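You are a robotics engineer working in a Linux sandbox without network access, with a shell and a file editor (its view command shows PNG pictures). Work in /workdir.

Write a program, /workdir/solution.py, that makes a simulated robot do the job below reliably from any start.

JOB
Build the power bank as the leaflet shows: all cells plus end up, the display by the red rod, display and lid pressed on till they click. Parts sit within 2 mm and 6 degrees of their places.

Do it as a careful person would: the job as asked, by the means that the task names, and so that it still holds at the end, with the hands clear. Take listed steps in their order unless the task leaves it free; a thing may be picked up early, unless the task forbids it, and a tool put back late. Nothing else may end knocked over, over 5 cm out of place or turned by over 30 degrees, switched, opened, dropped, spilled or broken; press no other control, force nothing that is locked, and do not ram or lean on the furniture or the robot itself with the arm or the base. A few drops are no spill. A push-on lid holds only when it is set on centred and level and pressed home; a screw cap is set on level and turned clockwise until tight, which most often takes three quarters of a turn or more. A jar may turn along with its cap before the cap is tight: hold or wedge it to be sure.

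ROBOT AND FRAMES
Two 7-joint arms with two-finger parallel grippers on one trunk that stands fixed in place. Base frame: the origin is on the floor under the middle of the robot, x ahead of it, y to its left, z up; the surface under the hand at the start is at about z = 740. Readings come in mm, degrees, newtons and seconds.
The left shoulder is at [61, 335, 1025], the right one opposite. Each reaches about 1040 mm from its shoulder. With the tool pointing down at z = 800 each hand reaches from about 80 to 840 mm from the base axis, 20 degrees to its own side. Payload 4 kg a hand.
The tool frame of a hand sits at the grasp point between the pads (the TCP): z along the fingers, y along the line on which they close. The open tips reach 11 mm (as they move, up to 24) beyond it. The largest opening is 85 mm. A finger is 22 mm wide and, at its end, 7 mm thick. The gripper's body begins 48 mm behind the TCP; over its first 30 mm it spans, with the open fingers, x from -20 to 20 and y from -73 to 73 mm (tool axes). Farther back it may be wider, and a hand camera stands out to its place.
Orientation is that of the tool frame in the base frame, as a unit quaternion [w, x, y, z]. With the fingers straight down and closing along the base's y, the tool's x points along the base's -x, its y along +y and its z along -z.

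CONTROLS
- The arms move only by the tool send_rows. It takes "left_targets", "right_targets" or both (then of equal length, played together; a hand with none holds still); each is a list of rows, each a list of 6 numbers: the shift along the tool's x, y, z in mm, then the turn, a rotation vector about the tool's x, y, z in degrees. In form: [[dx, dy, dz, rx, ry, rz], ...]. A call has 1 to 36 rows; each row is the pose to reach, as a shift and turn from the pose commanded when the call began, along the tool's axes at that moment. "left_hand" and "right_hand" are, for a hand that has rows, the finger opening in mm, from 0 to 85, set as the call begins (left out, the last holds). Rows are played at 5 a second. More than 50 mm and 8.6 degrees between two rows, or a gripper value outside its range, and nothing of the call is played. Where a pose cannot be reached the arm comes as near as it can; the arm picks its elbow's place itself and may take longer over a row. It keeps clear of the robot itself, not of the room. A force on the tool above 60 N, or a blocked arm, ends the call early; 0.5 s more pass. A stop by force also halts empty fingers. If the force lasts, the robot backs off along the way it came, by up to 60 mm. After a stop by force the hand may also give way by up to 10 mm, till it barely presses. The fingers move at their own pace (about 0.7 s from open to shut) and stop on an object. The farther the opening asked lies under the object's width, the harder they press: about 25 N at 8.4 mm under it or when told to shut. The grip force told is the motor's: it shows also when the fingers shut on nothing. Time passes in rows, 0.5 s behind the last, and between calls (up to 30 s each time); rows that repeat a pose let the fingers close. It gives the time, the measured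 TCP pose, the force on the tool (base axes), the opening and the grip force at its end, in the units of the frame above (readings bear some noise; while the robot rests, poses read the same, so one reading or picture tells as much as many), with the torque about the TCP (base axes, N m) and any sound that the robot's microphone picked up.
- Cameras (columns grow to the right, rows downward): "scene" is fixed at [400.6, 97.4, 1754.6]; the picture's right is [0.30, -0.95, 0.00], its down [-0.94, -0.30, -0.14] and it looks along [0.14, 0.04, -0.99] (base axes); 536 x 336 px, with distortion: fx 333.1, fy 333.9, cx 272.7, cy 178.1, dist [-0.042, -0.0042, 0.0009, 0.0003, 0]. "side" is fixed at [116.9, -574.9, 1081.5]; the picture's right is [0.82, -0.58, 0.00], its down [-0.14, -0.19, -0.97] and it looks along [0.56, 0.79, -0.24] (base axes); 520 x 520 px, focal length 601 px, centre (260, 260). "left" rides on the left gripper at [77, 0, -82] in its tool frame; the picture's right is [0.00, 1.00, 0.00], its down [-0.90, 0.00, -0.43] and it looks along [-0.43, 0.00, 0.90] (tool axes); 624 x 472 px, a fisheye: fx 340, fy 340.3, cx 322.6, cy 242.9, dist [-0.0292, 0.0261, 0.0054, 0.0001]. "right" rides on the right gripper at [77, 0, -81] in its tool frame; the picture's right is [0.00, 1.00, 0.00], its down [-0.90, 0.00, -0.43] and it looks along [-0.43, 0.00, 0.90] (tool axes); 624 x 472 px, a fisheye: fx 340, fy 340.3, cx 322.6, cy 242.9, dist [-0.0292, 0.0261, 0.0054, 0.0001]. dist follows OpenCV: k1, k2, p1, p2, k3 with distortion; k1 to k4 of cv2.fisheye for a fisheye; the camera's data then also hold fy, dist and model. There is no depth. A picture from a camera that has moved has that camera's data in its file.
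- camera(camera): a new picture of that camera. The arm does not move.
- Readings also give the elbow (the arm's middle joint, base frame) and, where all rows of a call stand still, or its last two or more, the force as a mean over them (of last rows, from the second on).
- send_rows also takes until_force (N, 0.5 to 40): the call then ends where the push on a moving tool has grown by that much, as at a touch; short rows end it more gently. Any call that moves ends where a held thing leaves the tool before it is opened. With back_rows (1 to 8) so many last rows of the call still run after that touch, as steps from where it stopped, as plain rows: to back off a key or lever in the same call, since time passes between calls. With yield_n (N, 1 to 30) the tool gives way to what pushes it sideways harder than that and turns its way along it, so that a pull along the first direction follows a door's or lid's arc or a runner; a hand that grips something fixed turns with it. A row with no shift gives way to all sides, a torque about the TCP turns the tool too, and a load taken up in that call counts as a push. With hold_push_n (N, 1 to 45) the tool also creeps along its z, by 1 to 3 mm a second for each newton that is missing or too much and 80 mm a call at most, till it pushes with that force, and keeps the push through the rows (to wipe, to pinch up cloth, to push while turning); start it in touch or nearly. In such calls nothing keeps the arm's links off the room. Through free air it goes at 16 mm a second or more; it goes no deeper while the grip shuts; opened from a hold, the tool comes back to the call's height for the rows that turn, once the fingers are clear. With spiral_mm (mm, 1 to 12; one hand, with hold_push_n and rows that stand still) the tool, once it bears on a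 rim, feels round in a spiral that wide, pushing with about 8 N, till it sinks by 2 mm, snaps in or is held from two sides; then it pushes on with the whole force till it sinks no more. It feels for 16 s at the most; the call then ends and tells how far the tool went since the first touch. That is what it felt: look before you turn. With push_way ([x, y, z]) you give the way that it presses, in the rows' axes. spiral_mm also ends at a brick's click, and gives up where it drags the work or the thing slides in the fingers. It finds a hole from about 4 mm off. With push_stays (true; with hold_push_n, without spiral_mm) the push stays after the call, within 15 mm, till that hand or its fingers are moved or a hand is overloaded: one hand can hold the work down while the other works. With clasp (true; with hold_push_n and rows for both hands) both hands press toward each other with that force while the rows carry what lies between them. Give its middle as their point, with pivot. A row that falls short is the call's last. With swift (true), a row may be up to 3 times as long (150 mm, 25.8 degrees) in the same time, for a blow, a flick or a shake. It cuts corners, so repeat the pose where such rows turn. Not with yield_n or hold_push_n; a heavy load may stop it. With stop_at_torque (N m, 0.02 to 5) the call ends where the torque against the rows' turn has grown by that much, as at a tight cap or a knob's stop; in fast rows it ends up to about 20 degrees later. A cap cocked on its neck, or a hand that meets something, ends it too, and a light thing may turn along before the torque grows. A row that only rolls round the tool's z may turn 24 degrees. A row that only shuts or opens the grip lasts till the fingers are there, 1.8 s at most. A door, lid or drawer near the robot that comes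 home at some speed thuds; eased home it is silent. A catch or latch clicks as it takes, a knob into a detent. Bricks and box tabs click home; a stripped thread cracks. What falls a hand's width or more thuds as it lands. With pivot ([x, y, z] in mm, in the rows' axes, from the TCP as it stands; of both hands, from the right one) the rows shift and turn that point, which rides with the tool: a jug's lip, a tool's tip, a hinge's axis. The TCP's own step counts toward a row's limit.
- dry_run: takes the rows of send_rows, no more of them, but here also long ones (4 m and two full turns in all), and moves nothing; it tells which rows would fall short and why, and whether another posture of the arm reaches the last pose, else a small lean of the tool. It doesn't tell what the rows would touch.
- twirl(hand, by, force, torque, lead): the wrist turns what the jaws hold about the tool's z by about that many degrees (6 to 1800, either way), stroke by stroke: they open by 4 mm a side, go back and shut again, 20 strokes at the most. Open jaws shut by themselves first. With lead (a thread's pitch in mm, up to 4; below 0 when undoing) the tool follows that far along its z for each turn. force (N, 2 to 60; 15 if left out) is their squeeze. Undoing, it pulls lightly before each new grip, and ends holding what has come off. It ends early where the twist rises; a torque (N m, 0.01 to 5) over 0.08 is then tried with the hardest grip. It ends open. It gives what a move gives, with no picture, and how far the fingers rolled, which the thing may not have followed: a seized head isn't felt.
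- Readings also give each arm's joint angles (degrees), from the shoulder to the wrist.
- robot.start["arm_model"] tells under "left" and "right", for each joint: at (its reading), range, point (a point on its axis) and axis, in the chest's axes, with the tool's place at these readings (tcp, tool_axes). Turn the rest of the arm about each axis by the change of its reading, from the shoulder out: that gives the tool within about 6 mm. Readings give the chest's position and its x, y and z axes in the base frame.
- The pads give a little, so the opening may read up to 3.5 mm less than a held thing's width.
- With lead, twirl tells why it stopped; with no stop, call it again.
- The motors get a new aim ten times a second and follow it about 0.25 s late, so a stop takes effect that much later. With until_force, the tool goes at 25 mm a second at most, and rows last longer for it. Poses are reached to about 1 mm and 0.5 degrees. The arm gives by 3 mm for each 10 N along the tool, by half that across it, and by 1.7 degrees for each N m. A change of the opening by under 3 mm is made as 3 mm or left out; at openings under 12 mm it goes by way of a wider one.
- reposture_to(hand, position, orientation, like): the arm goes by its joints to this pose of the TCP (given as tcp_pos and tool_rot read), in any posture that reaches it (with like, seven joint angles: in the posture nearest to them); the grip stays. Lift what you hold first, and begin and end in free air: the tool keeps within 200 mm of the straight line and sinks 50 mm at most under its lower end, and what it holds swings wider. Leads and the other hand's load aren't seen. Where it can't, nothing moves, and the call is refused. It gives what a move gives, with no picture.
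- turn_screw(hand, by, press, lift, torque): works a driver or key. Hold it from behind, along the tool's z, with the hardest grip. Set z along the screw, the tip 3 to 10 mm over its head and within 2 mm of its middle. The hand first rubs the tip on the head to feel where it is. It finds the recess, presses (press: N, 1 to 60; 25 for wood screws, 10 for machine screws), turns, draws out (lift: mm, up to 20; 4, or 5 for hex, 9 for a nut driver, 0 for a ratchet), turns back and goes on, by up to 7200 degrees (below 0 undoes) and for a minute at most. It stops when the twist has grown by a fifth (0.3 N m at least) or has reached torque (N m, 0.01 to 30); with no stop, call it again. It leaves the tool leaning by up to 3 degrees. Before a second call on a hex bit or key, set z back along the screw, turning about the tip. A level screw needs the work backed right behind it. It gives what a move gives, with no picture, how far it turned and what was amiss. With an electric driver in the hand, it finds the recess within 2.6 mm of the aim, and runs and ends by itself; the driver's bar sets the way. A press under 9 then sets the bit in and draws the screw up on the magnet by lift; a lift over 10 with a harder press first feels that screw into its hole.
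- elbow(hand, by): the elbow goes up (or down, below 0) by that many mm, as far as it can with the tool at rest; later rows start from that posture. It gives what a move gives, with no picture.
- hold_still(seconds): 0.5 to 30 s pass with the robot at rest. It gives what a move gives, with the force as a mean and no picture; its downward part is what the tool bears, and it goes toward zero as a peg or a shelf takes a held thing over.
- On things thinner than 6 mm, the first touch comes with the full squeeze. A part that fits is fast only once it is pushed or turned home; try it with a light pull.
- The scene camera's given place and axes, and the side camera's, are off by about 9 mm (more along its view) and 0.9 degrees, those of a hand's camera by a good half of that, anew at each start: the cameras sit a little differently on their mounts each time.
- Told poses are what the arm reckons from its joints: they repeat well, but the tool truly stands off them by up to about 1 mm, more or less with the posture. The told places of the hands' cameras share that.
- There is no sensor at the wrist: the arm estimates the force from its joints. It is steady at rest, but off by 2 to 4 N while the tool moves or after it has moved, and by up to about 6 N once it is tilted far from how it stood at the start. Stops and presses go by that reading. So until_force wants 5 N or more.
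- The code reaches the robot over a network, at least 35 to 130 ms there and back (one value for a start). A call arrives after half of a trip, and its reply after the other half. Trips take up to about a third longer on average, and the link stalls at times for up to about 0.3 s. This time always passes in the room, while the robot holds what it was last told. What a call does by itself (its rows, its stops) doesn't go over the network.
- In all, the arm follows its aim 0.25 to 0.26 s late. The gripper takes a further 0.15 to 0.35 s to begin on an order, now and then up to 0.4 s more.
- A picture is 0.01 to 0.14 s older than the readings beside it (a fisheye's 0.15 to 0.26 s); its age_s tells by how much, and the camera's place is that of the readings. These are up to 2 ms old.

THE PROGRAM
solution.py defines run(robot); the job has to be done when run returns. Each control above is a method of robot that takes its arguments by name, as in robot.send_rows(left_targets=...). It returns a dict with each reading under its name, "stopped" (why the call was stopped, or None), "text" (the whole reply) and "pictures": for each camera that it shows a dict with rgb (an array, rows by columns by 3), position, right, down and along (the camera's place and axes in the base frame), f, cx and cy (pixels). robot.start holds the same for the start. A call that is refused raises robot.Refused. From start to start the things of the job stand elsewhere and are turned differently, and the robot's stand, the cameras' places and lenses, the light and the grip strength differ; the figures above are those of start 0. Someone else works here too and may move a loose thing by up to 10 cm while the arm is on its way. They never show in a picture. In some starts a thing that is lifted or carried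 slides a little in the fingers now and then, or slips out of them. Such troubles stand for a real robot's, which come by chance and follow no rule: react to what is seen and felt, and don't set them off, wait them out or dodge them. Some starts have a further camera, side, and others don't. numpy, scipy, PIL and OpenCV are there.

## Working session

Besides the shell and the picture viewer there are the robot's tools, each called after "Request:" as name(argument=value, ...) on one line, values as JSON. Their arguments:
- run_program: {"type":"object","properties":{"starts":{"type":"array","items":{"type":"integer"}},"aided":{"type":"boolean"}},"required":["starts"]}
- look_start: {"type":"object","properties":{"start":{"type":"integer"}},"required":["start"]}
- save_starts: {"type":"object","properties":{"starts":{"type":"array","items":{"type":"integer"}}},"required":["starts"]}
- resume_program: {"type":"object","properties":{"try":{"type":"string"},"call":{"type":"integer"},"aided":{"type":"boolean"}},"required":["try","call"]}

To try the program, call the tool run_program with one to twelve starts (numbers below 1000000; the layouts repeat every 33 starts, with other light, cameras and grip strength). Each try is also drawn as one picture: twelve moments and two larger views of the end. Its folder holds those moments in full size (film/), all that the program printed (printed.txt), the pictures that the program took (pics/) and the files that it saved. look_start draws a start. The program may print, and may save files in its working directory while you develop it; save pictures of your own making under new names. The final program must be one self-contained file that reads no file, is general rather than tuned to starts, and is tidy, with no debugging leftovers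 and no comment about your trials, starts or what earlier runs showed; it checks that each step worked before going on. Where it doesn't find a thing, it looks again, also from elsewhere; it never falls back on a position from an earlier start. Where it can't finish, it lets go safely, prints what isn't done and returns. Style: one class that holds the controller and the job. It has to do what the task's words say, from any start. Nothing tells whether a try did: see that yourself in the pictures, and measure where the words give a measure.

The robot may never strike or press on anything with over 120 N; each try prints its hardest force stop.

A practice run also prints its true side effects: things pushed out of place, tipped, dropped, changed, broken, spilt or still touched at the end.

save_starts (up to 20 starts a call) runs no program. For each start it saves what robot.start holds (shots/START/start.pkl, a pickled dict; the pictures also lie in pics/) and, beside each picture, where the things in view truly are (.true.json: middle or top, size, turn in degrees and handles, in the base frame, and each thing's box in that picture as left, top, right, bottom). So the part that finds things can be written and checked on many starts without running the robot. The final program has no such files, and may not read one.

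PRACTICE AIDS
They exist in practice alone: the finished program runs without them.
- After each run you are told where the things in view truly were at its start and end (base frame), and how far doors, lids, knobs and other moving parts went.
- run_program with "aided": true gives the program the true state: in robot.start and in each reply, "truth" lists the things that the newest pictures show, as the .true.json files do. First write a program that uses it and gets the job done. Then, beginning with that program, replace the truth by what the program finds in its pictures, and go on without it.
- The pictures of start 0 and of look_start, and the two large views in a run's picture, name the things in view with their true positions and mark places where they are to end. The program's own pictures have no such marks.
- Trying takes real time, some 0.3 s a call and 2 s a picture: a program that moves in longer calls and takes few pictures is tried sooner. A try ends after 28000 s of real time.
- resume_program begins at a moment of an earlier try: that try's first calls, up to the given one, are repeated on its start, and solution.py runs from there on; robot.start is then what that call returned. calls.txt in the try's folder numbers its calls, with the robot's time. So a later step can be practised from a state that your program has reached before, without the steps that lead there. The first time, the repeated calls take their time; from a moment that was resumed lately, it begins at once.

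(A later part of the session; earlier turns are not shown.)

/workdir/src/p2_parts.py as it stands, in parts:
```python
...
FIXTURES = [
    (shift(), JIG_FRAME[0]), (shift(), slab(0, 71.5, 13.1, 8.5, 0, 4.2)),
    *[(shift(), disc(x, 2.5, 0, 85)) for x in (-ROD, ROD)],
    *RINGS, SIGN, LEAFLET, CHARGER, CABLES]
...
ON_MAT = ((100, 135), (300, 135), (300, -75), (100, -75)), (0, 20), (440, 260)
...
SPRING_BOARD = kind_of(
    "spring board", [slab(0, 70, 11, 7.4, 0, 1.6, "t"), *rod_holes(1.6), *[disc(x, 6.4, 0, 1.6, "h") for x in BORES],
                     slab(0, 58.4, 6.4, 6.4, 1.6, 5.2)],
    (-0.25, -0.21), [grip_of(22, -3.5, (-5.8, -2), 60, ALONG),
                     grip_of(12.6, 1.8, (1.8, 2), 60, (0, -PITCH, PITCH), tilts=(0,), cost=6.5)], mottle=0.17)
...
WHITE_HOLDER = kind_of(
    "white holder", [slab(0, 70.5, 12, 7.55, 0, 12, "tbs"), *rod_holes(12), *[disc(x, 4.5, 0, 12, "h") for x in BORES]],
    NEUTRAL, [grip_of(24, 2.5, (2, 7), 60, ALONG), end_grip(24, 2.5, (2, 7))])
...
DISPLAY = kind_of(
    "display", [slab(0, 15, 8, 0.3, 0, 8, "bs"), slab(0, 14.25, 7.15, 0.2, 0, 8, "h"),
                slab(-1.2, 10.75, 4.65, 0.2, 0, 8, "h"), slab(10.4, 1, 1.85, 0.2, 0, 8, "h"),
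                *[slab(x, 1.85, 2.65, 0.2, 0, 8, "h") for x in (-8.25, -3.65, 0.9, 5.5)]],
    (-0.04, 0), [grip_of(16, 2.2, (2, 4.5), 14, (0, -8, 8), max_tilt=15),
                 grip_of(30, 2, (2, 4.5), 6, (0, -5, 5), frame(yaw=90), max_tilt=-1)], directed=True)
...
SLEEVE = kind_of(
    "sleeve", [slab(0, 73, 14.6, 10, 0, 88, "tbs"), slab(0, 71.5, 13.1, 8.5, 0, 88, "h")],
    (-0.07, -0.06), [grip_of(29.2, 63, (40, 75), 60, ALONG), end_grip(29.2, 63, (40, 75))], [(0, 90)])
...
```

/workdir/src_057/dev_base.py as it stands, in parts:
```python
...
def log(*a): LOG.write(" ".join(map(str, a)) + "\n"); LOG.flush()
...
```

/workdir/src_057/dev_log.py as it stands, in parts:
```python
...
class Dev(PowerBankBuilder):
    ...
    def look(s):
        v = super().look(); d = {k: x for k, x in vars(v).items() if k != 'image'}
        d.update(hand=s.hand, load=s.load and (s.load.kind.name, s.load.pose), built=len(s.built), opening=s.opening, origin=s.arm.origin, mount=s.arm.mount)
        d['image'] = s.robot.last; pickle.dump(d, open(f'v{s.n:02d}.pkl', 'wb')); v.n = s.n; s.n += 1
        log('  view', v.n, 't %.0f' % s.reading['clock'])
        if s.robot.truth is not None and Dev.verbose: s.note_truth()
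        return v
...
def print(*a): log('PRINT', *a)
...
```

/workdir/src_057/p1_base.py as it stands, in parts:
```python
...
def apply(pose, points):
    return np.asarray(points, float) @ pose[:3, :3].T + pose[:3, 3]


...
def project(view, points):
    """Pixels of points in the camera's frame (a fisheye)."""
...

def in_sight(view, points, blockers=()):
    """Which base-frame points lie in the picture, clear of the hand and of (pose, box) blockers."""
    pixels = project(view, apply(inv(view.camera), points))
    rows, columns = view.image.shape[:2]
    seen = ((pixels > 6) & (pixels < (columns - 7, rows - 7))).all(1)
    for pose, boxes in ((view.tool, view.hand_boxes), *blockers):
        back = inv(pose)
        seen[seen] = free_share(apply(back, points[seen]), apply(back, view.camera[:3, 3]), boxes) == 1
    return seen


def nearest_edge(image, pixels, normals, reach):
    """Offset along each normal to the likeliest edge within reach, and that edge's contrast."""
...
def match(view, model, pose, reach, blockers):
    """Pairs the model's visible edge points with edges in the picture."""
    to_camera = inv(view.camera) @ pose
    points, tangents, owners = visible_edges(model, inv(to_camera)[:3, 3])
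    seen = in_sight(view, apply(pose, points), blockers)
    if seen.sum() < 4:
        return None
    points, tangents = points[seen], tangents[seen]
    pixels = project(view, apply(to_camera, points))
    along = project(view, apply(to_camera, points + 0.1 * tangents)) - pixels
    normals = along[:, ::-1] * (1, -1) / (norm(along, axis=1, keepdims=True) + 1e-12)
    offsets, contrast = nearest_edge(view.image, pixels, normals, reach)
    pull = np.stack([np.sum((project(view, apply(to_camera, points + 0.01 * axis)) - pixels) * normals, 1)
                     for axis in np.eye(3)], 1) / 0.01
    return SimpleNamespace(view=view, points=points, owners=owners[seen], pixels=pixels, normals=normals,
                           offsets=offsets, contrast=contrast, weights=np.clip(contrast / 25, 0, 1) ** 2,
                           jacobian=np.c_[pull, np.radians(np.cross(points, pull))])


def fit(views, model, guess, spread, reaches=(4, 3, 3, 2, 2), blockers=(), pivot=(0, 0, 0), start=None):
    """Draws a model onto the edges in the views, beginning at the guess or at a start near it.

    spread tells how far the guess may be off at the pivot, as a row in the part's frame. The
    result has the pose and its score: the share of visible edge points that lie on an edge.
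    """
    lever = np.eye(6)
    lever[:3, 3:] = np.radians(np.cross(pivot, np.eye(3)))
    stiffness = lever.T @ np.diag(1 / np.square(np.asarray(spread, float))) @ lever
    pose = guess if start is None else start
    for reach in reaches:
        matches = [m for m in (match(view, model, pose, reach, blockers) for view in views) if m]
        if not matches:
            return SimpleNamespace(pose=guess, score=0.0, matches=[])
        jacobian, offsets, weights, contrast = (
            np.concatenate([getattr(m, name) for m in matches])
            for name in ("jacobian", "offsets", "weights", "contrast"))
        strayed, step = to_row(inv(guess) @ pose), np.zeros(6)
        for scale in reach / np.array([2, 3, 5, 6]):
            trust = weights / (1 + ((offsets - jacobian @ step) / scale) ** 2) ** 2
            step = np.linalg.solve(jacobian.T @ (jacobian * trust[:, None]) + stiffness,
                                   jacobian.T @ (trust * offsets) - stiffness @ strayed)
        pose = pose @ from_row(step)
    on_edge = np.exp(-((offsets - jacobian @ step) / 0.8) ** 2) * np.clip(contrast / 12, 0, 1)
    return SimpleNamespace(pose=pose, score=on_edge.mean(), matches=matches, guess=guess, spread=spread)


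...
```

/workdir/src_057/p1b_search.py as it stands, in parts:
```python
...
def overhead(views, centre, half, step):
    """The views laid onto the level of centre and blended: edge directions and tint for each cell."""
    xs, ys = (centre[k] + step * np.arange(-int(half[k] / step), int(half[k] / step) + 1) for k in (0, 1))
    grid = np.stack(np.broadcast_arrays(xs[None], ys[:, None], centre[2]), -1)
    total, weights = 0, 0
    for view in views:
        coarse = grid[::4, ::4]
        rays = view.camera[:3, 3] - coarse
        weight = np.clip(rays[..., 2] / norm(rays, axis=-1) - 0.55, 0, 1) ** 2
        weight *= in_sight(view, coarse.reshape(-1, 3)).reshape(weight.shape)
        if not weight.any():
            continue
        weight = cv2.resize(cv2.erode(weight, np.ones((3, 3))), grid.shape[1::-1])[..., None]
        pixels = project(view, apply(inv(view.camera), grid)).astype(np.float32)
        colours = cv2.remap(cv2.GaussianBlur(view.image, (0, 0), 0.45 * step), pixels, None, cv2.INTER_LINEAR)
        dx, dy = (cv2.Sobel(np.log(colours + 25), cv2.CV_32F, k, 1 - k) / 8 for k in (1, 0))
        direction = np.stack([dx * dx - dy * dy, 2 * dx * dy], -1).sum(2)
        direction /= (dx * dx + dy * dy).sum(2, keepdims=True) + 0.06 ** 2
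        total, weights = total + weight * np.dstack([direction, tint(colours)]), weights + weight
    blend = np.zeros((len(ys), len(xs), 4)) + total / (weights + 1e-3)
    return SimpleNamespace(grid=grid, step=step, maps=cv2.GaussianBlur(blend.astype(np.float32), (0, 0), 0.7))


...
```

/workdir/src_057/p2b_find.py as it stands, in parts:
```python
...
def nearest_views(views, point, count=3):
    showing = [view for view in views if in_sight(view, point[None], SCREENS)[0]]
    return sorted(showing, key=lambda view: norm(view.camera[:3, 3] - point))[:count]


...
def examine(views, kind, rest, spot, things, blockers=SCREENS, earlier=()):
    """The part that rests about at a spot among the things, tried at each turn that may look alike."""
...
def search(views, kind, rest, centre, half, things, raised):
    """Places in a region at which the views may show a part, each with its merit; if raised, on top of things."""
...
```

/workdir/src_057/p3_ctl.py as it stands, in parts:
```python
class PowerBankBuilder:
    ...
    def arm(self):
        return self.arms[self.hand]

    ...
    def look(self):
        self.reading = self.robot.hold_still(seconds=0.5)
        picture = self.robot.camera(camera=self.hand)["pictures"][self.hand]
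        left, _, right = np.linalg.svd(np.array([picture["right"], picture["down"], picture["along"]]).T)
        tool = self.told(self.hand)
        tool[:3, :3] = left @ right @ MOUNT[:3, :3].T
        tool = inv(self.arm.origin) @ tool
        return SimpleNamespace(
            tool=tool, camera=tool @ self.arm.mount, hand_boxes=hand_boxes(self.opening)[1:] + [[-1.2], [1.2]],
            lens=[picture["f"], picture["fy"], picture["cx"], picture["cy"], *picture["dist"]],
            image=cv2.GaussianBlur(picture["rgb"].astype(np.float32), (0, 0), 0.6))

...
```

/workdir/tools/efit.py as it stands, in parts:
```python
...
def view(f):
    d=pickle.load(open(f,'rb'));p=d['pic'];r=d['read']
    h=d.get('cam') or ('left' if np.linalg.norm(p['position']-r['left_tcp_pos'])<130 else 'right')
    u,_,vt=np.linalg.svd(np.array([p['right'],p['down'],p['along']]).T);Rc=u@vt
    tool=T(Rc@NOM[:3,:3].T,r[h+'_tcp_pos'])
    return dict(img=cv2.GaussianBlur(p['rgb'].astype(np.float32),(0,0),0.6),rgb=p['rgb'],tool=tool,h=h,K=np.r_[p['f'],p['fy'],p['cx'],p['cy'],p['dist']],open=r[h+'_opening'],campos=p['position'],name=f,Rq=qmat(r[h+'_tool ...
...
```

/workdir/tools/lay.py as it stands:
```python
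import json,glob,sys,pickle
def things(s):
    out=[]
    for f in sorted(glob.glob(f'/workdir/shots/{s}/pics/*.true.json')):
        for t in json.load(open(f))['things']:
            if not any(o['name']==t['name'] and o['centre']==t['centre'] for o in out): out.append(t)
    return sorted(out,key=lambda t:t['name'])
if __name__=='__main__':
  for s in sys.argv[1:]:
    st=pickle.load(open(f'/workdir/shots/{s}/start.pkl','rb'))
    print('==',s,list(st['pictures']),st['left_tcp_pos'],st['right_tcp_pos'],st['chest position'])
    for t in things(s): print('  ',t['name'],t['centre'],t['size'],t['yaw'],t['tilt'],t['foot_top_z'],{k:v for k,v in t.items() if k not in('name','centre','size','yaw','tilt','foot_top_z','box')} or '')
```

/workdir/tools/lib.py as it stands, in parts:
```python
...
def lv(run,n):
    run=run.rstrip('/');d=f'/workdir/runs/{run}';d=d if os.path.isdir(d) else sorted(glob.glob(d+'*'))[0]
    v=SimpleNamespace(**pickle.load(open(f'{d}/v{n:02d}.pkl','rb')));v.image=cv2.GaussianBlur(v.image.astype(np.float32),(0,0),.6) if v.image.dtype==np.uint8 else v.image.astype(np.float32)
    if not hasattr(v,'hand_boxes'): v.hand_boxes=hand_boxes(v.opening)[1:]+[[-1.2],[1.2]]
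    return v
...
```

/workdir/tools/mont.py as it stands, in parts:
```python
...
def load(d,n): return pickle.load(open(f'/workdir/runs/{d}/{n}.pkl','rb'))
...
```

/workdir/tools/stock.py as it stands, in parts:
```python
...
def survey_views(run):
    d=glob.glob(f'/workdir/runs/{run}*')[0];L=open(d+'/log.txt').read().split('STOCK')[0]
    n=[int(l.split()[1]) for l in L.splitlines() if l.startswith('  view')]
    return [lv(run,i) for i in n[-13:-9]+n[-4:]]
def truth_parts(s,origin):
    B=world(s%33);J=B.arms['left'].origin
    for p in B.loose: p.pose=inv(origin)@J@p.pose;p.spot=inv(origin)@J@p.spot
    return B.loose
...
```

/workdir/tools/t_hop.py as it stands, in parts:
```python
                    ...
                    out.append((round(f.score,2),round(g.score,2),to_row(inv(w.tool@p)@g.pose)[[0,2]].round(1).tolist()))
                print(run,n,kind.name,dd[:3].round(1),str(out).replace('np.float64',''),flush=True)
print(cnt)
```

View /workdir/runs/058_start525/film.png

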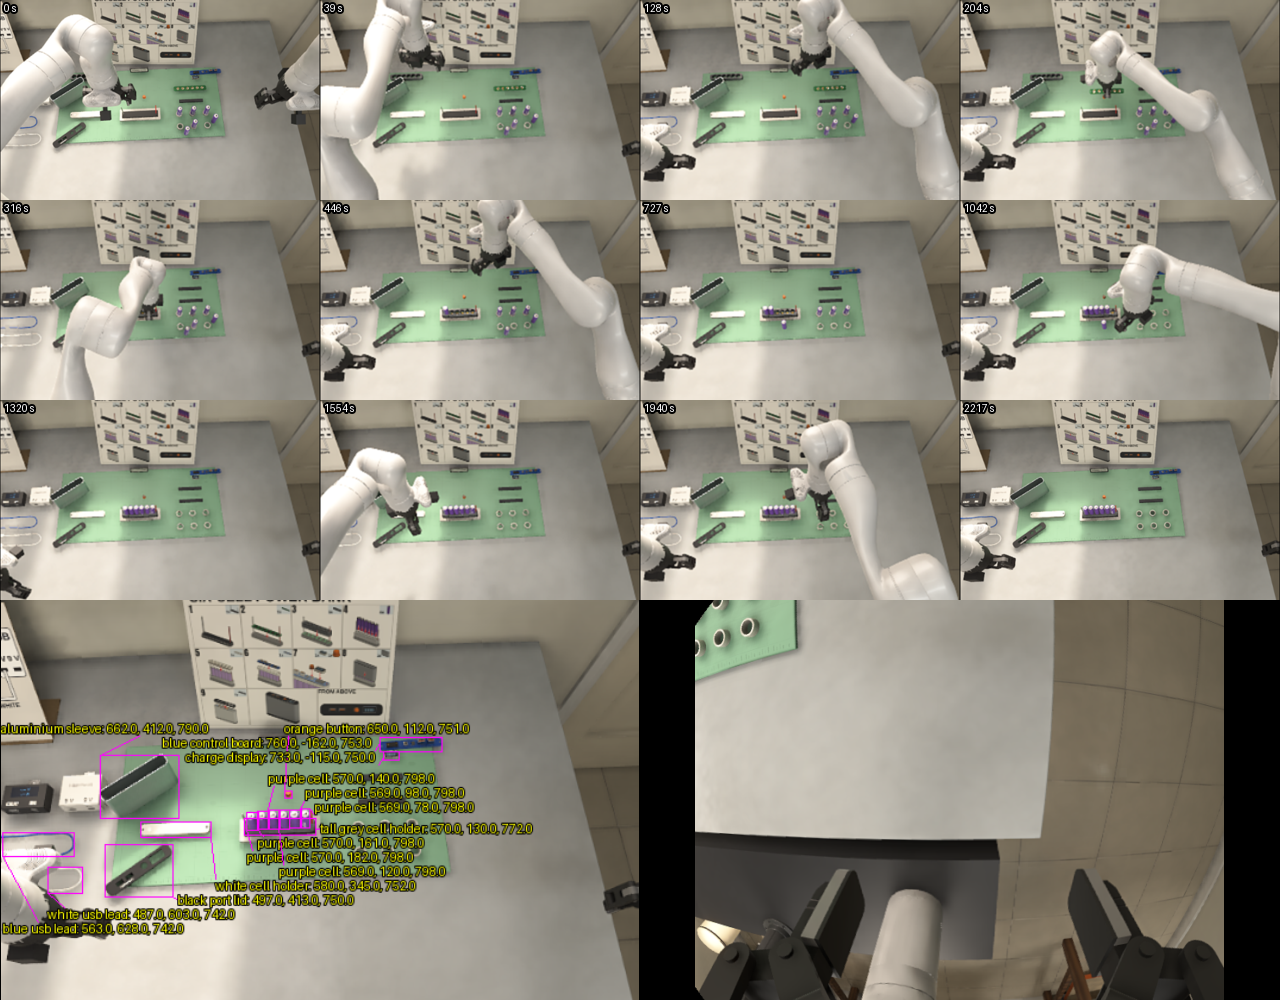

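```bash
cd /workdir/tools; export OMP_NUM_THREADS=1 OPENBLAS_NUM_THREADS=1; cat > t525.py <<'E'
from lib import *
V=[lv('058_start525',i) for i in (6,7,8,9)]
ims=[np.clip(v.image,0,255).astype(np.uint8) for v in V]
from PIL import Image
Image.fromarray(np.vstack([np.hstack(ims[:2]),np.hstack(ims[2:])])).save('/workdir/view/a.png')
print(sorted(glob.glob('/workdir/runs/058_start525/pics/*'))[:5])
E
python3 t525.py
```

```text
['/workdir/runs/058_start525/pics/000_left.json', '/workdir/runs/058_start525/pics/000_left.png', '/workdir/runs/058_start525/pics/000_right.json', '/workdir/runs/058_start525/pics/000_right.png', '/workdir/runs/058_start525/pics/000_scene.json']
```

View /workdir/view/a.png

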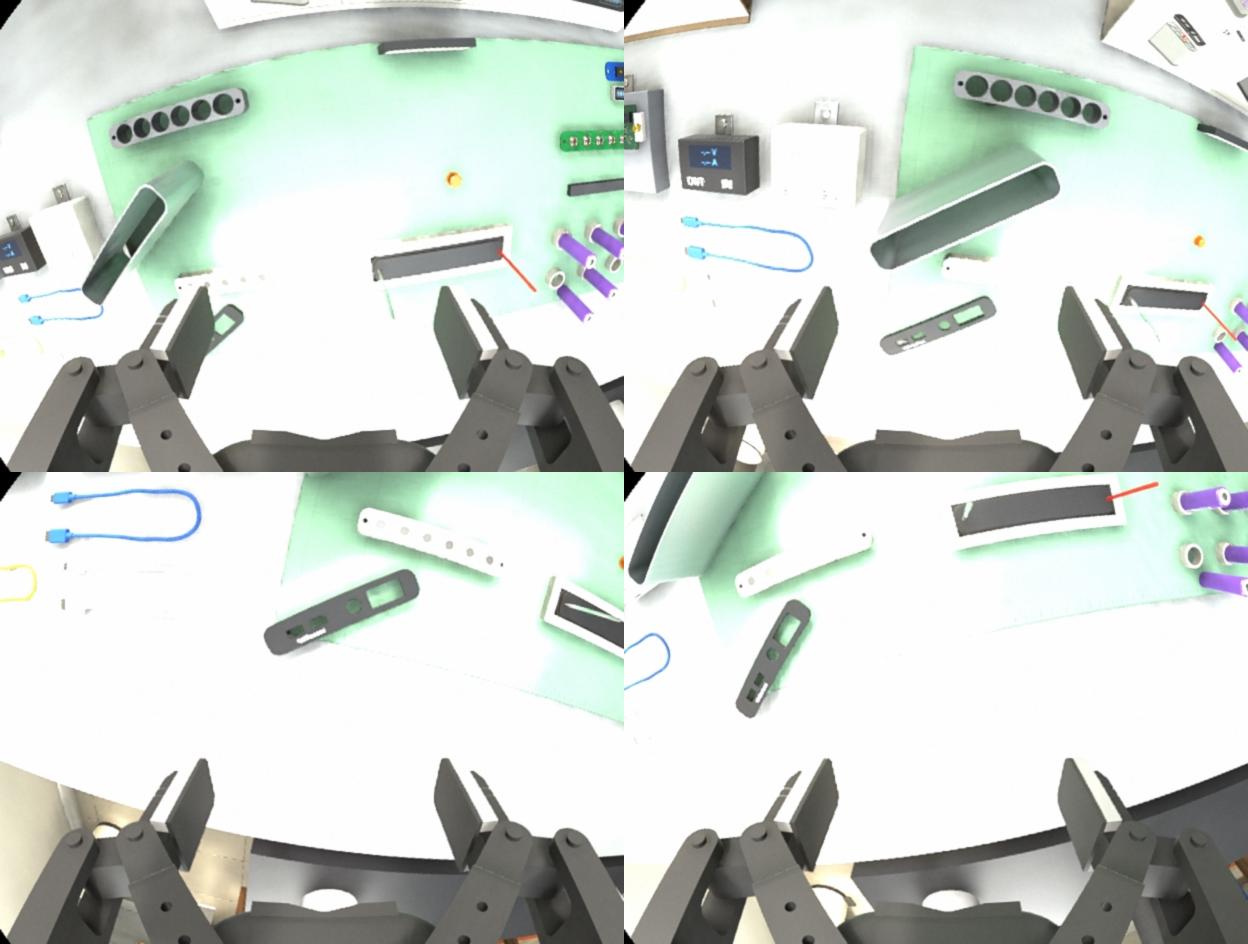

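```bash
cd /workdir; cat > /tmp/st2.py <<'E'
import glob,re,collections,pickle,numpy as np
rows=[]
for f in sorted(glob.glob('/workdir/runs/0[45]*_start*/log.txt')):
    run=f.split('/')[-2];L=open(f).read().split('\n')
    if not any(l.startswith('CAL') for l in L): continue
    i=[k for k,l in enumerate(L) if l.startswith('STOCK')][0];d={}
    for l in L[i+1:i+15]:
        m=re.match(r"    ([a-z ]+) (True|False) .* sc ([\d.]+) st ([\d.]+) m ([\d.]+)",l)
        if m: d[m.group(1)]=min(d.get(m.group(1),(9,9)),(float(m.group(5)),float(m.group(3))))
    sat=[]
    for n in (8,17):
        try: im=pickle.load(open(f[:-7]+f'v{n:02d}.pkl','rb'))['image'];sat.append(((im.min(2)>245).mean().round(2),int(np.median(im[:300].mean(2)))))
        except Exception as e: sat.append(None)
    rows.append((run,d,sat))
for k in ['white holder','sleeve','grey holder','spring board','control board','cell','button','display','lid']:
    r=sorted((d.get(k,(0,0)),run[4:]) for run,d,s in rows);print(k,len(r),r[:6])
print(sorted([(s,run[4:]) for run,d,s in rows if s[0]],key=lambda t:-t[0][0][0])[:10])
print(sorted([(s,run[4:]) for run,d,s in rows if s[0]],key=lambda t:-t[0][1][0])[:6])
print(sorted([(s,run[4:]) for run,d,s in rows if s[0]],key=lambda t:min(t[0][0][1],t[0][1][1]))[:6])
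E
python3 /tmp/st2.py | sed 's/np.float64//g'
cd tools; cat > t525.py <<'E'
from lib import *
from PIL import Image
X=np.array([-215,10,0.])
V=[lv('058_start525',i) for i in range(0,19)]
V=[v for v in V if in_sight(v,X[None])[0]]
print([(v.hand,int(norm(v.camera[:3,3]-X))) for v in V])
ims=[]
for v in V[:12]:
    c=project(v,apply(inv(v.camera),X));r=100;s=300/(2*r)
    A=np.array([[s,0,150-s*c[0]],[0,s,150-s*c[1]]])
    im=cv2.warpAffine(v.image,A,(300,300),flags=cv2.INTER_CUBIC)
    ims.append(np.clip((im-195)*255/60,0,255).astype(np.uint8))
while len(ims)%4: ims.append(ims[0]*0)
Image.fromarray(np.vstack([np.hstack(ims[i:i+4]) for i in range(0,len(ims),4)])).save('/workdir/view/a.png')
E
python3 t525.py
```

```text
white holder 91 [((0, 0), 'start525'), ((1.04, 0.52), 'start509'), ((1.1, 0.57), 'start438'), ((1.2, 0.61), 'start488'), ((1.2, 0.66), 'start401'), ((1.22, 0.6), 'start462')]
sleeve 91 [((1.19, 0.53), 'start503'), ((1.22, 0.46), 'start525'), ((1.24, 0.53), 'start522'), ((1.25, 0.48), 'start485'), ((1.26, 0.54), 'start489'), ((1.28, 0.46), 'start490')]
grey holder 91 [((1.06, 0.53), 'start500'), ((1.1, 0.59), 'start467'), ((1.21, 0.81), 'start401'), ((1.25, 0.64), 'start519'), ((1.26, 0.65), 'start522'), ((1.26, 0.66), 'start493')]
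spring board 91 [((1.09, 0.74), 'start530'), ((1.16, 0.8), 'start495'), ((1.17, 0.78), 'start427'), ((1.17, 0.78), 'start475'), ((1.18, 0.77), 'start529'), ((1.19, 0.69), 'start423')]
control board 91 [((1.19, 0.71), 'start468'), ((1.21, 0.76), 'start480'), ((1.22, 0.77), 'start441'), ((1.22, 0.78), 'start470'), ((1.23, 0.76), 'start519'), ((1.24, 0.75), 'start411')]
cell 91 [((0.98, 0.61), 'start474'), ((1.1, 0.58), 'start447'), ((1.1, 0.62), 'start527'), ((1.12, 0.51), 'start475'), ((1.12, 0.52), 'start516'), ((1.12, 0.6), 'start517')]
button 91 [((1.07, 0.49), 'start400'), ((1.08, 0.64), 'start499'), ((1.09, 0.6), 'start418'), ((1.11, 0.53), 'start469'), ((1.12, 0.56), 'start466'), ((1.12, 0.56), 'start517')]
display 91 [((0.84, 0.53), 'start447'), ((0.85, 0.54), 'start506'), ((0.85, 0.55), 'start516'), ((0.85, 0.56), 'start468'), ((0.86, 0.54), 'start490'), ((0.86, 0.55), 'start450')]
lid 91 [((1.08, 0.61), 'start511'), ((1.09, 0.61), 'start478'), ((1.1, 0.62), 'start493'), ((1.12, 0.64), 'start427'), ((1.12, 0.64), 'start485'), ((1.15, 0.66), 'start526')]
[([((0.58), 254), ((0.0), 158)], 'start525'), ([((0.2), 234), ((0.0), 155)], 'start513'), ([((0.19), 228), ((0.0), 156)], 'start426'), ([((0.13), 224), ((0.0), 169)], 'start515'), ([((0.12), 223), ((0.0), 156)], 'start476'), ([((0.04), 214), ((0.0), 160)], 'start473'), ([((0.04), 207), ((0.0), 181)], 'start502'), ([((0.03), 205), ((0.0), 150)], 'start488'), ([((0.03), 228), ((0.0), 194)], 'start499'), ([((0.02), 215), ((0.0), 195)], 'start401')]
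[([((0.01), 204), ((0.19), 223)], 'start474'), ([((0.02), 202), ((0.08), 206)], 'start505'), ([((0.0), 187), ((0.07), 133)], 'start500'), ([((0.0), 199), ((0.06), 176)], 'start469'), ([((0.01), 210), ((0.03), 209)], 'start497'), ([((0.02), 214), ((0.02), 159)], 'start484')]
[([((0.0), 205), ((0.0), 125)], 'start524'), ([((0.0), 165), ((0.0), 128)], 'start530'), ([((0.0), 164), ((0.0), 129)], 'start470'), ([((0.0), 190), ((0.0), 131)], 'start528'), ([((0.0), 187), ((0.07), 133)], 'start500'), ([((0.0), 202), ((0.0), 135)], 'start480')]
[('left', 317), ('left', 382), ('left', 357), ('left', 347), ('left', 308), ('left', 320), ('right', 306), ('right', 355), ('right', 441)]
```

View /workdir/view/a.png

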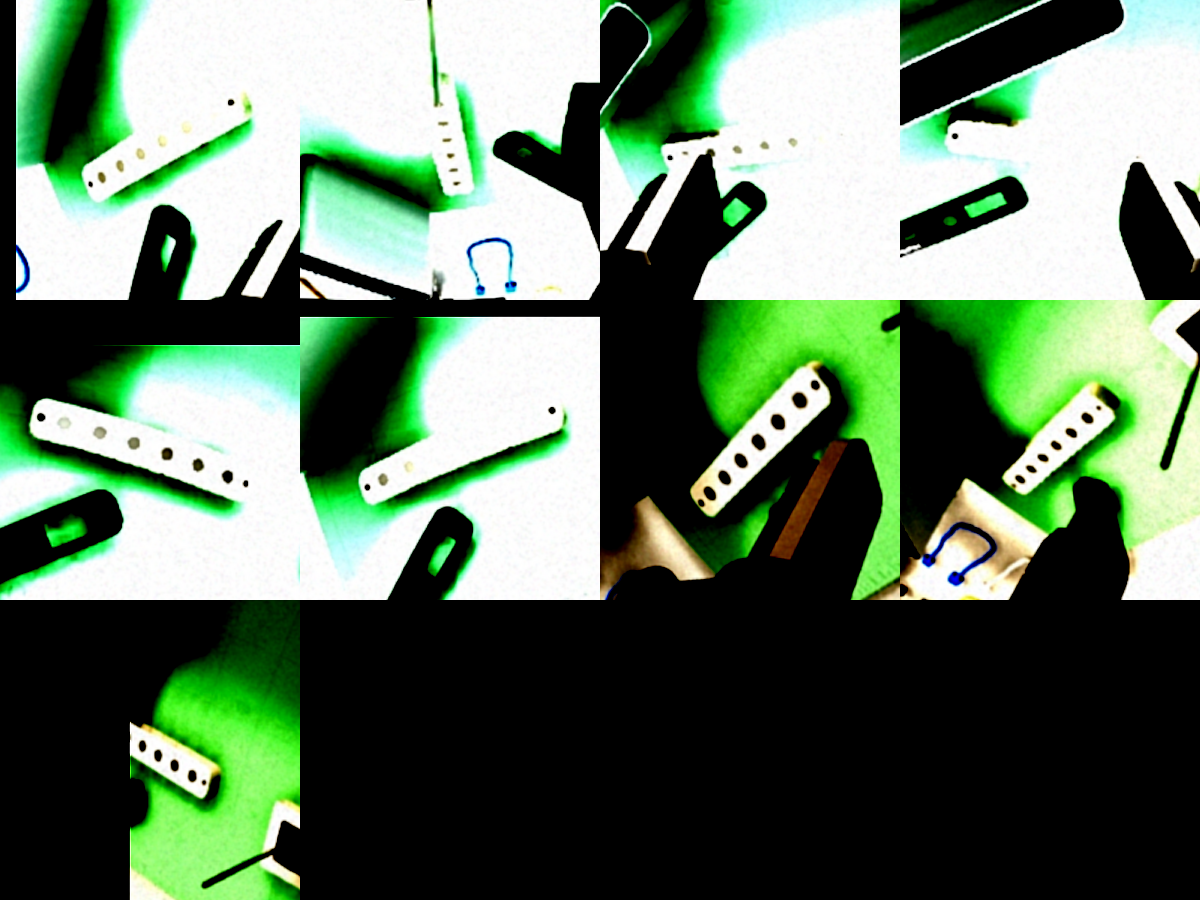

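```bash
cd /workdir/tools; cat stock.py; cat ed.py; grep -n "view\b" ../runs/058_start525/log.txt | sed -n 1,22p | tr '\n' ' '
```

```text
from pl import *
import pl
def survey_views(run):
    d=glob.glob(f'/workdir/runs/{run}*')[0];L=open(d+'/log.txt').read().split('STOCK')[0]
    n=[int(l.split()[1]) for l in L.splitlines() if l.startswith('  view')]
    return [lv(run,i) for i in n[-13:-9]+n[-4:]]
def truth_parts(s,origin):
    B=world(s%33);J=B.arms['left'].origin
    for p in B.loose: p.pose=inv(origin)@J@p.pose;p.spot=inv(origin)@J@p.spot
    return B.loose
if __name__=='__main__':
  for run in sys.argv[1:]:
    s=int(run.split('start')[1]);V=survey_views(run);T=truth_parts(s,V[0].origin)
    B=world(s%33);B.loose=[];t=time.time();B.take_stock(V,*ON_MAT[1:]);out=[]
    for p in T:
        q=min([q for q in B.loose if q.kind is p.kind],key=lambda q:norm(q.spot[:2,3]-p.spot[:2,3]),default=None)
        e=q and norm(q.spot[:2,3]-p.spot[:2,3]);a=q and wrap(heading(q.spot)-heading(p.spot))
        bad=not q or e>2.5 or (not p.kind.round and (abs(a)>3 if p.kind.directed else min(abs(a),180-abs(a))>3)) or q.rest.upright!=p.rest.upright
        if bad or q.score<.44 or q.merit<.9:
            out.append(f"{'BAD ' if bad else ''}{p.kind.name}"+(f" e{e:.0f} a{a:.0f} got sc{q.score:.2f} m{q.merit:.2f} up{q.rest.upright}" if q else ''))
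    print(run,f'{time.time()-t:.0f}s',' | '.join(out),flush=True)
import glob
def rep(old,new,count=1):
    hits=[f for f in sorted(glob.glob('/workdir/src/p*.py'))+['/workdir/src/dev_log.py'] if old in open(f).read()]
    assert len(hits)==1,(hits,old)
    s=open(hits[0]).read();assert count==0 or s.count(old)==count,(s.count(old),old)
    open(hits[0],'w').write(s.replace(old,new))
def block(first,last,new):
    """replace from first up to (not including) last; last=None: to the end of file"""
    hits=[f for f in sorted(glob.glob('/workdir/src/p*.py')) if first in open(f).read()]
    assert len(hits)==1,(hits,first)
    s=open(hits[0]).read();a=s.index(first);b=s.index(last,a+1) if last else len(s)
    open(hits[0],'w').write(s[:a]+new+s[b:])
2:  view 0 t 16 3:  view 1 t 20 4:  view 2 t 24 5:  view 3 t 27 6:  view 4 t 33 7:  view 5 t 36 8:  view 6 t 40 9:  view 7 t 44 10:  view 8 t 47 11:  view 9 t 50 13:  view 10 t 61 14:  view 11 t 66 15:  view 12 t 69 16:  view 13 t 78 17:  view 14 t 81 18:  view 15 t 86 19:  view 16 t 89 20:  view 17 t 92 21:  view 18 t 96 37:  view 19 t 129 38:  view 20 t 132 39:  view 21 t 136 
```

```bash
cd /workdir/tools; export OMP_NUM_THREADS=1 OPENBLAS_NUM_THREADS=1; cat > t525.py <<'E'
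from stock import *
import lib
def tone(im,knee,gain): return im+gain*np.maximum(im-knee,0)
for run in ['058_start525','057_start513','054_start509','047_start474']:
  s=int(run.split('start')[1]);V0=survey_views(run);T=truth_parts(s,V0[0].origin)
  for knee,gain in ((255,0),(215,2),(200,2),(225,4)):
    V=[SimpleNamespace(**{**vars(v),'image':tone(v.image,knee,gain)}) for v in V0]
    out=[]
    for kind in (WHITE_HOLDER,SLEEVE,SPRING_BOARD):
        p=[p for p in T if p.kind is kind][0]
        F=search(V,kind,kind.rests[0],*ON_MAT[1:],FIXTURES,False)
        good=[f for f in F if norm(f.spot[:2,3]-p.spot[:2,3])<3];bad=[f for f in F if norm(f.spot[:2,3]-p.spot[:2,3])>30]
        e=examine(nearest_views(V,p.spot[:3,3]),kind,p.rest,p.spot,FIXTURES)
        out.append(f"{kind.name} m {max([f.merit for f in good],default=0):.2f} false {max([f.merit for f in bad],default=0):.2f} sc {e.score:.2f} st {e.stain:.2f}")
    print(run,knee,gain,' | '.join(out),flush=True)
E
python3 t525.py
```

```text
058_start525 255 0 white holder m 0.00 false 0.97 sc 0.30 st 0.02 | sleeve m 1.22 false 0.00 sc 0.46 st 0.01 | spring board m 1.35 false 0.68 sc 0.78 st 0.10
058_start525 215 2 white holder m 0.00 false 0.97 sc 0.36 st 0.02 | sleeve m 1.36 false 0.91 sc 0.55 st 0.01 | spring board m 1.34 false 0.69 sc 0.76 st 0.10
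058_start525 200 2 white holder m 0.00 false 0.97 sc 0.36 st 0.02 | sleeve m 1.36 false 0.93 sc 0.55 st 0.01 | spring board m 1.34 false 0.65 sc 0.76 st 0.10
058_start525 225 4 white holder m 0.77 false 0.97 sc 0.39 st 0.02 | sleeve m 1.39 false 0.92 sc 0.58 st 0.01 | spring board m 1.33 false 0.68 sc 0.75 st 0.10
057_start513 255 0 white holder m 1.42 false 0.94 sc 0.81 st 0.01 | sleeve m 1.41 false 0.00 sc 0.64 st 0.01 | spring board m 1.20 false 0.00 sc 0.78 st 0.13
057_start513 215 2 white holder m 1.44 false 0.95 sc 0.76 st 0.01 | sleeve m 1.41 false 0.86 sc 0.64 st 0.01 | spring board m 1.21 false 0.00 sc 0.79 st 0.14
057_start513 200 2 white holder m 1.47 false 0.96 sc 0.79 st 0.01 | sleeve m 1.41 false 0.86 sc 0.65 st 0.01 | spring board m 1.23 false 0.50 sc 0.79 st 0.13
057_start513 225 4 white holder m 1.36 false 0.95 sc 0.67 st 0.03 | sleeve m 1.41 false 0.00 sc 0.64 st 0.01 | spring board m 1.19 false 0.57 sc 0.77 st 0.14
054_start509 255 0 white holder m 1.04 false 0.85 sc 0.52 st 0.02 | sleeve m 1.42 false 0.86 sc 0.62 st 0.02 | spring board m 1.30 false 0.00 sc 0.75 st 0.08
054_start509 215 2 white holder m 1.22 false 0.87 sc 0.62 st 0.02 | sleeve m 1.45 false 0.88 sc 0.63 st 0.02 | spring board m 1.32 false 0.00 sc 0.75 st 0.08
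054_start509 200 2 white holder m 1.20 false 0.86 sc 0.60 st 0.02 | sleeve m 1.42 false 0.90 sc 0.62 st 0.02 | spring board m 1.32 false 0.66 sc 0.75 st 0.08
054_start509 225 4 white holder m 1.26 false 0.87 sc 0.64 st 0.02 | sleeve m 1.44 false 0.88 sc 0.63 st 0.02 | spring board m 1.30 false 0.00 sc 0.74 st 0.08
047_start474 255 0 white holder m 1.31 false 0.86 sc 0.69 st 0.01 | sleeve m 1.63 false 0.96 sc 0.74 st 0.02 | spring board m 1.29 false 0.00 sc 0.72 st 0.08
047_start474 215 2 white holder m 1.33 false 0.90 sc 0.63 st 0.02 | sleeve m 1.64 false 0.97 sc 0.74 st 0.02 | spring board m 1.30 false 0.00 sc 0.71 st 0.08
047_start474 200 2 white holder m 1.37 false 0.91 sc 0.67 st 0.02 | sleeve m 1.64 false 0.98 sc 0.75 st 0.02 | spring board m 1.30 false 0.00 sc 0.71 st 0.08
047_start474 225 4 white holder m 1.24 false 0.81 sc 0.53 st 0.03 | sleeve m 1.64 false 0.97 sc 0.74 st 0.02 | spring board m 1.28 false 0.00 sc 0.69 st 0.08
```

```bash
cd /workdir; cp -r src src_058; cat > /tmp/e2.py <<'E'
import sys; sys.path.insert(0,'/workdir/tools'); from ed import *
rep('''def in_sight(view, points, blockers=()):''','''def glare_in(image):
    """For each pixel, by what factor overexposure may have flattened the edges round it."""
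    return np.clip(60 / (256 - cv2.erode(image.min(2), np.ones((7, 7)))), 1, 4)


def in_sight(view, points, blockers=()):''')
rep('''    offsets, contrast = nearest_edge(view.image, pixels, normals, reach)
''','''    offsets, contrast = nearest_edge(view.image, pixels, normals, reach)
    contrast *= view.glare[tuple(np.rint(pixels).astype(int).T[::-1])]
''')
rep('''        dx, dy = (cv2.Sobel(np.log(colours + 25), cv2.CV_32F, k, 1 - k) / 8 for k in (1, 0))
''','''        glare = cv2.remap(view.glare, pixels, None, cv2.INTER_LINEAR, borderValue=1)[..., None]
        dx, dy = (glare * cv2.Sobel(np.log(colours + 25), cv2.CV_32F, k, 1 - k) / 8 for k in (1, 0))
''')
rep('''        total, weights = total + weight * np.dstack''','''        weight /= glare
        total, weights = total + weight * np.dstack''')
rep('''        tool = inv(self.arm.origin) @ tool
        return SimpleNamespace(''','''        tool = inv(self.arm.origin) @ tool
        image = cv2.GaussianBlur(picture["rgb"].astype(np.float32), (0, 0), 0.6)
        return SimpleNamespace(''')
rep('''            image=cv2.GaussianBlur(picture["rgb"].astype(np.float32), (0, 0), 0.6))''','''            image=image, glare=glare_in(image))''')
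rep("if k != 'image'}","if k not in ('image', 'glare')}")
E
python3 /tmp/e2.py; cd tools; sed -i "s/^    if not hasattr(v,'hand_boxes')/    v.glare=glare_in(v.image)\n    if not hasattr(v,'hand_boxes')/" lib.py
export OMP_NUM_THREADS=1 OPENBLAS_NUM_THREADS=1; cat > t525.py <<'E'
from stock import *
import lib
for run in sys.argv[1:]:
  s=int(run.split('start')[1]);V0=survey_views(run);T=truth_parts(s,V0[0].origin)
  for top,num in ((1,60),(4,60),(5,80),(6,100)):
    V=[SimpleNamespace(**{**vars(v),'glare':np.clip(num/(256-cv2.erode(v.image.min(2),np.ones((7,7)))),1,top)}) for v in V0]
    out=[]
    for kind in (WHITE_HOLDER,SLEEVE,DISPLAY):
        p=[p for p in T if p.kind is kind][0]
        F=search(V,kind,kind.rests[0],*ON_MAT[1:],FIXTURES,False)
        good=[f for f in F if norm(f.spot[:2,3]-p.spot[:2,3])<3];bad=[f for f in F if all(norm(f.spot[:2,3]-q.spot[:2,3])>(30 if q.kind.round else 75) for q in T)]
        e=examine(nearest_views(V,p.spot[:3,3]),kind,p.rest,p.spot,FIXTURES)
        out.append(f"{kind.name} m {max([f.merit for f in good],default=0):.2f} false {max([f.merit for f in bad],default=0):.2f} sc {e.score:.2f} e {norm(e.spot[:2,3]-p.spot[:2,3]):.1f}")
    print(run,top,num,' | '.join(out),flush=True)
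E
(python3 t525.py 058_start525 057_start513 > /tmp/a.txt 2>&1 & python3 t525.py 054_start509 047_start474 > /tmp/b.txt 2>&1; wait); cat /tmp/a.txt /tmp/b.txt
```

```text
058_start525 1 60 white holder m 0.00 false 0.00 sc 0.30 e 0.6 | sleeve m 1.22 false 0.00 sc 0.46 e 0.5 | display m 0.97 false 0.00 sc 0.63 e 2.0
058_start525 4 60 white holder m 0.00 false 0.00 sc 0.36 e 0.7 | sleeve m 1.25 false 0.00 sc 0.49 e 0.5 | display m 0.97 false 0.00 sc 0.63 e 2.0
058_start525 5 80 white holder m 0.00 false 0.00 sc 0.37 e 0.7 | sleeve m 1.26 false 0.00 sc 0.49 e 0.5 | display m 0.97 false 0.00 sc 0.63 e 2.0
058_start525 6 100 white holder m 0.83 false 0.00 sc 0.38 e 0.7 | sleeve m 1.27 false 0.00 sc 0.49 e 0.5 | display m 0.97 false 0.00 sc 0.63 e 2.0
057_start513 1 60 white holder m 1.42 false 0.00 sc 0.81 e 0.4 | sleeve m 1.41 false 0.00 sc 0.64 e 0.3 | display m 1.02 false 0.00 sc 0.68 e 0.7
057_start513 4 60 white holder m 1.48 false 0.00 sc 0.82 e 0.4 | sleeve m 1.41 false 0.00 sc 0.64 e 0.3 | display m 1.02 false 0.00 sc 0.68 e 0.7
057_start513 5 80 white holder m 1.50 false 0.00 sc 0.83 e 0.4 | sleeve m 1.41 false 0.00 sc 0.64 e 0.3 | display m 1.02 false 0.00 sc 0.68 e 0.7
057_start513 6 100 white holder m 1.52 false 0.00 sc 0.83 e 0.4 | sleeve m 1.41 false 0.84 sc 0.64 e 0.3 | display m 1.02 false 0.00 sc 0.68 e 0.7
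054_start509 1 60 white holder m 1.04 false 0.00 sc 0.52 e 0.8 | sleeve m 1.42 false 0.00 sc 0.62 e 1.2 | display m 1.02 false 0.00 sc 0.69 e 0.5
054_start509 4 60 white holder m 1.14 false 0.00 sc 0.56 e 0.8 | sleeve m 1.42 false 0.00 sc 0.62 e 1.2 | display m 1.02 false 0.00 sc 0.69 e 0.5
054_start509 5 80 white holder m 1.18 false 0.00 sc 0.57 e 0.8 | sleeve m 1.42 false 0.00 sc 0.62 e 1.2 | display m 1.02 false 0.00 sc 0.69 e 0.5
054_start509 6 100 white holder m 1.21 false 0.00 sc 0.58 e 0.8 | sleeve m 1.42 false 0.00 sc 0.62 e 1.2 | display m 1.02 false 0.00 sc 0.69 e 0.5
047_start474 1 60 white holder m 1.31 false 0.00 sc 0.69 e 0.2 | sleeve m 1.63 false 0.00 sc 0.74 e 0.7 | display m 1.01 false 0.00 sc 0.64 e 0.9
047_start474 4 60 white holder m 1.34 false 0.00 sc 0.69 e 0.2 | sleeve m 1.63 false 0.00 sc 0.74 e 0.7 | display m 1.01 false 0.00 sc 0.64 e 0.9
047_start474 5 80 white holder m 1.36 false 0.00 sc 0.69 e 0.1 | sleeve m 1.63 false 0.00 sc 0.74 e 0.7 | display m 1.01 false 0.00 sc 0.64 e 0.9
047_start474 6 100 white holder m 1.38 false 0.00 sc 0.69 e 0.1 | sleeve m 1.63 false 0.00 sc 0.74 e 0.7 | display m 1.01 false 0.00 sc 0.64 e 0.9
```

```bash
cd /workdir; cat > /tmp/e3.py <<'E'
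import sys; sys.path.insert(0,'/workdir/tools'); from ed import *
rep('''    contrast *= view.glare[tuple(np.rint(pixels).astype(int).T[::-1])]
''','''    glare = view.glare[tuple(np.rint(pixels).astype(int).T[::-1])]
    contrast *= glare
''')
rep('''                           offsets=offsets, contrast=contrast, weights=np.clip(contrast / 25, 0, 1) ** 2,
''','''                           offsets=offsets, contrast=contrast, glare=glare,
''')
rep('''        jacobian, offsets, weights, contrast = (
            np.concatenate([getattr(m, name) for m in matches])
            for name in ("jacobian", "offsets", "weights", "contrast"))
''','''        jacobian, offsets, contrast, glare = (
            np.concatenate([getattr(m, name) for m in matches])
            for name in ("jacobian", "offsets", "contrast", "glare"))
''')
rep('''            trust = weights / (1 +''','''            trust = np.clip(contrast / 25, 0, 1) ** 2 / (1 +''')
rep('''    return SimpleNamespace(pose=pose, score=on_edge.mean(), matches=matches, guess=guess, spread=spread)''',
'''    return SimpleNamespace(pose=pose, score=np.average(on_edge, weights=1 / glare), matches=matches,
                           guess=guess, spread=spread)''')
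E
python3 /tmp/e3.py; grep -n "\.matches\|\.owners\|\.weights\|\.pixels" src/p*.py; cd tools; export OMP_NUM_THREADS=1 OPENBLAS_NUM_THREADS=1; 
(python3 t525.py 058_start525 057_start513 > /tmp/a.txt 2>&1 & python3 t525.py 054_start509 057_start515 > /tmp/b.txt 2>&1; wait); cat /tmp/a.txt /tmp/b.txt
```

```text
058_start525 1 60 white holder m 0.00 false 0.00 sc 0.30 e 0.6 | sleeve m 1.22 false 0.00 sc 0.46 e 0.5 | display m 0.97 false 0.00 sc 0.63 e 2.0
058_start525 4 60 white holder m 0.84 false 0.00 sc 0.43 e 0.7 | sleeve m 1.26 false 0.00 sc 0.49 e 0.5 | display m 0.97 false 0.00 sc 0.63 e 2.0
058_start525 5 80 white holder m 0.88 false 0.00 sc 0.45 e 0.7 | sleeve m 1.26 false 0.00 sc 0.50 e 0.5 | display m 0.97 false 0.00 sc 0.63 e 2.0
058_start525 6 100 white holder m 0.91 false 0.00 sc 0.46 e 0.7 | sleeve m 1.28 false 0.00 sc 0.50 e 0.5 | display m 0.97 false 0.00 sc 0.63 e 2.0
057_start513 1 60 white holder m 1.42 false 0.00 sc 0.81 e 0.4 | sleeve m 1.41 false 0.00 sc 0.64 e 0.3 | display m 1.02 false 0.00 sc 0.68 e 0.7
057_start513 4 60 white holder m 1.51 false 0.00 sc 0.85 e 0.4 | sleeve m 1.41 false 0.00 sc 0.64 e 0.3 | display m 1.02 false 0.00 sc 0.68 e 0.7
057_start513 5 80 white holder m 1.53 false 0.00 sc 0.86 e 0.4 | sleeve m 1.41 false 0.84 sc 0.64 e 0.3 | display m 1.02 false 0.00 sc 0.68 e 0.7
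057_start513 6 100 white holder m 1.55 false 0.00 sc 0.86 e 0.4 | sleeve m 1.41 false 0.84 sc 0.64 e 0.3 | display m 1.02 false 0.00 sc 0.68 e 0.7
054_start509 1 60 white holder m 1.04 false 0.00 sc 0.52 e 0.8 | sleeve m 1.42 false 0.00 sc 0.62 e 1.2 | display m 1.02 false 0.00 sc 0.69 e 0.5
054_start509 4 60 white holder m 1.18 false 0.00 sc 0.60 e 0.8 | sleeve m 1.42 false 0.00 sc 0.62 e 1.2 | display m 1.02 false 0.00 sc 0.69 e 0.5
054_start509 5 80 white holder m 1.21 false 0.00 sc 0.60 e 0.8 | sleeve m 1.42 false 0.00 sc 0.62 e 1.2 | display m 1.02 false 0.00 sc 0.69 e 0.5
054_start509 6 100 white holder m 1.23 false 0.00 sc 0.60 e 0.8 | sleeve m 1.42 false 0.00 sc 0.62 e 1.2 | display m 1.02 false 0.00 sc 0.69 e 0.5
057_start515 1 60 white holder m 1.31 false 0.00 sc 0.72 e 0.4 | sleeve m 1.51 false 0.00 sc 0.73 e 0.3 | display m 0.90 false 0.00 sc 0.58 e 0.4
057_start515 4 60 white holder m 1.38 false 0.00 sc 0.74 e 0.5 | sleeve m 1.51 false 0.00 sc 0.73 e 0.3 | display m 0.90 false 0.00 sc 0.58 e 0.4
057_start515 5 80 white holder m 1.40 false 0.00 sc 0.74 e 0.5 | sleeve m 1.51 false 0.00 sc 0.73 e 0.3 | display m 0.90 false 0.00 sc 0.58 e 0.4
057_start515 6 100 white holder m 1.41 false 0.00 sc 0.74 e 0.5 | sleeve m 1.51 false 0.87 sc 0.73 e 0.3 | display m 0.90 false 0.00 sc 0.58 e 0.4
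```

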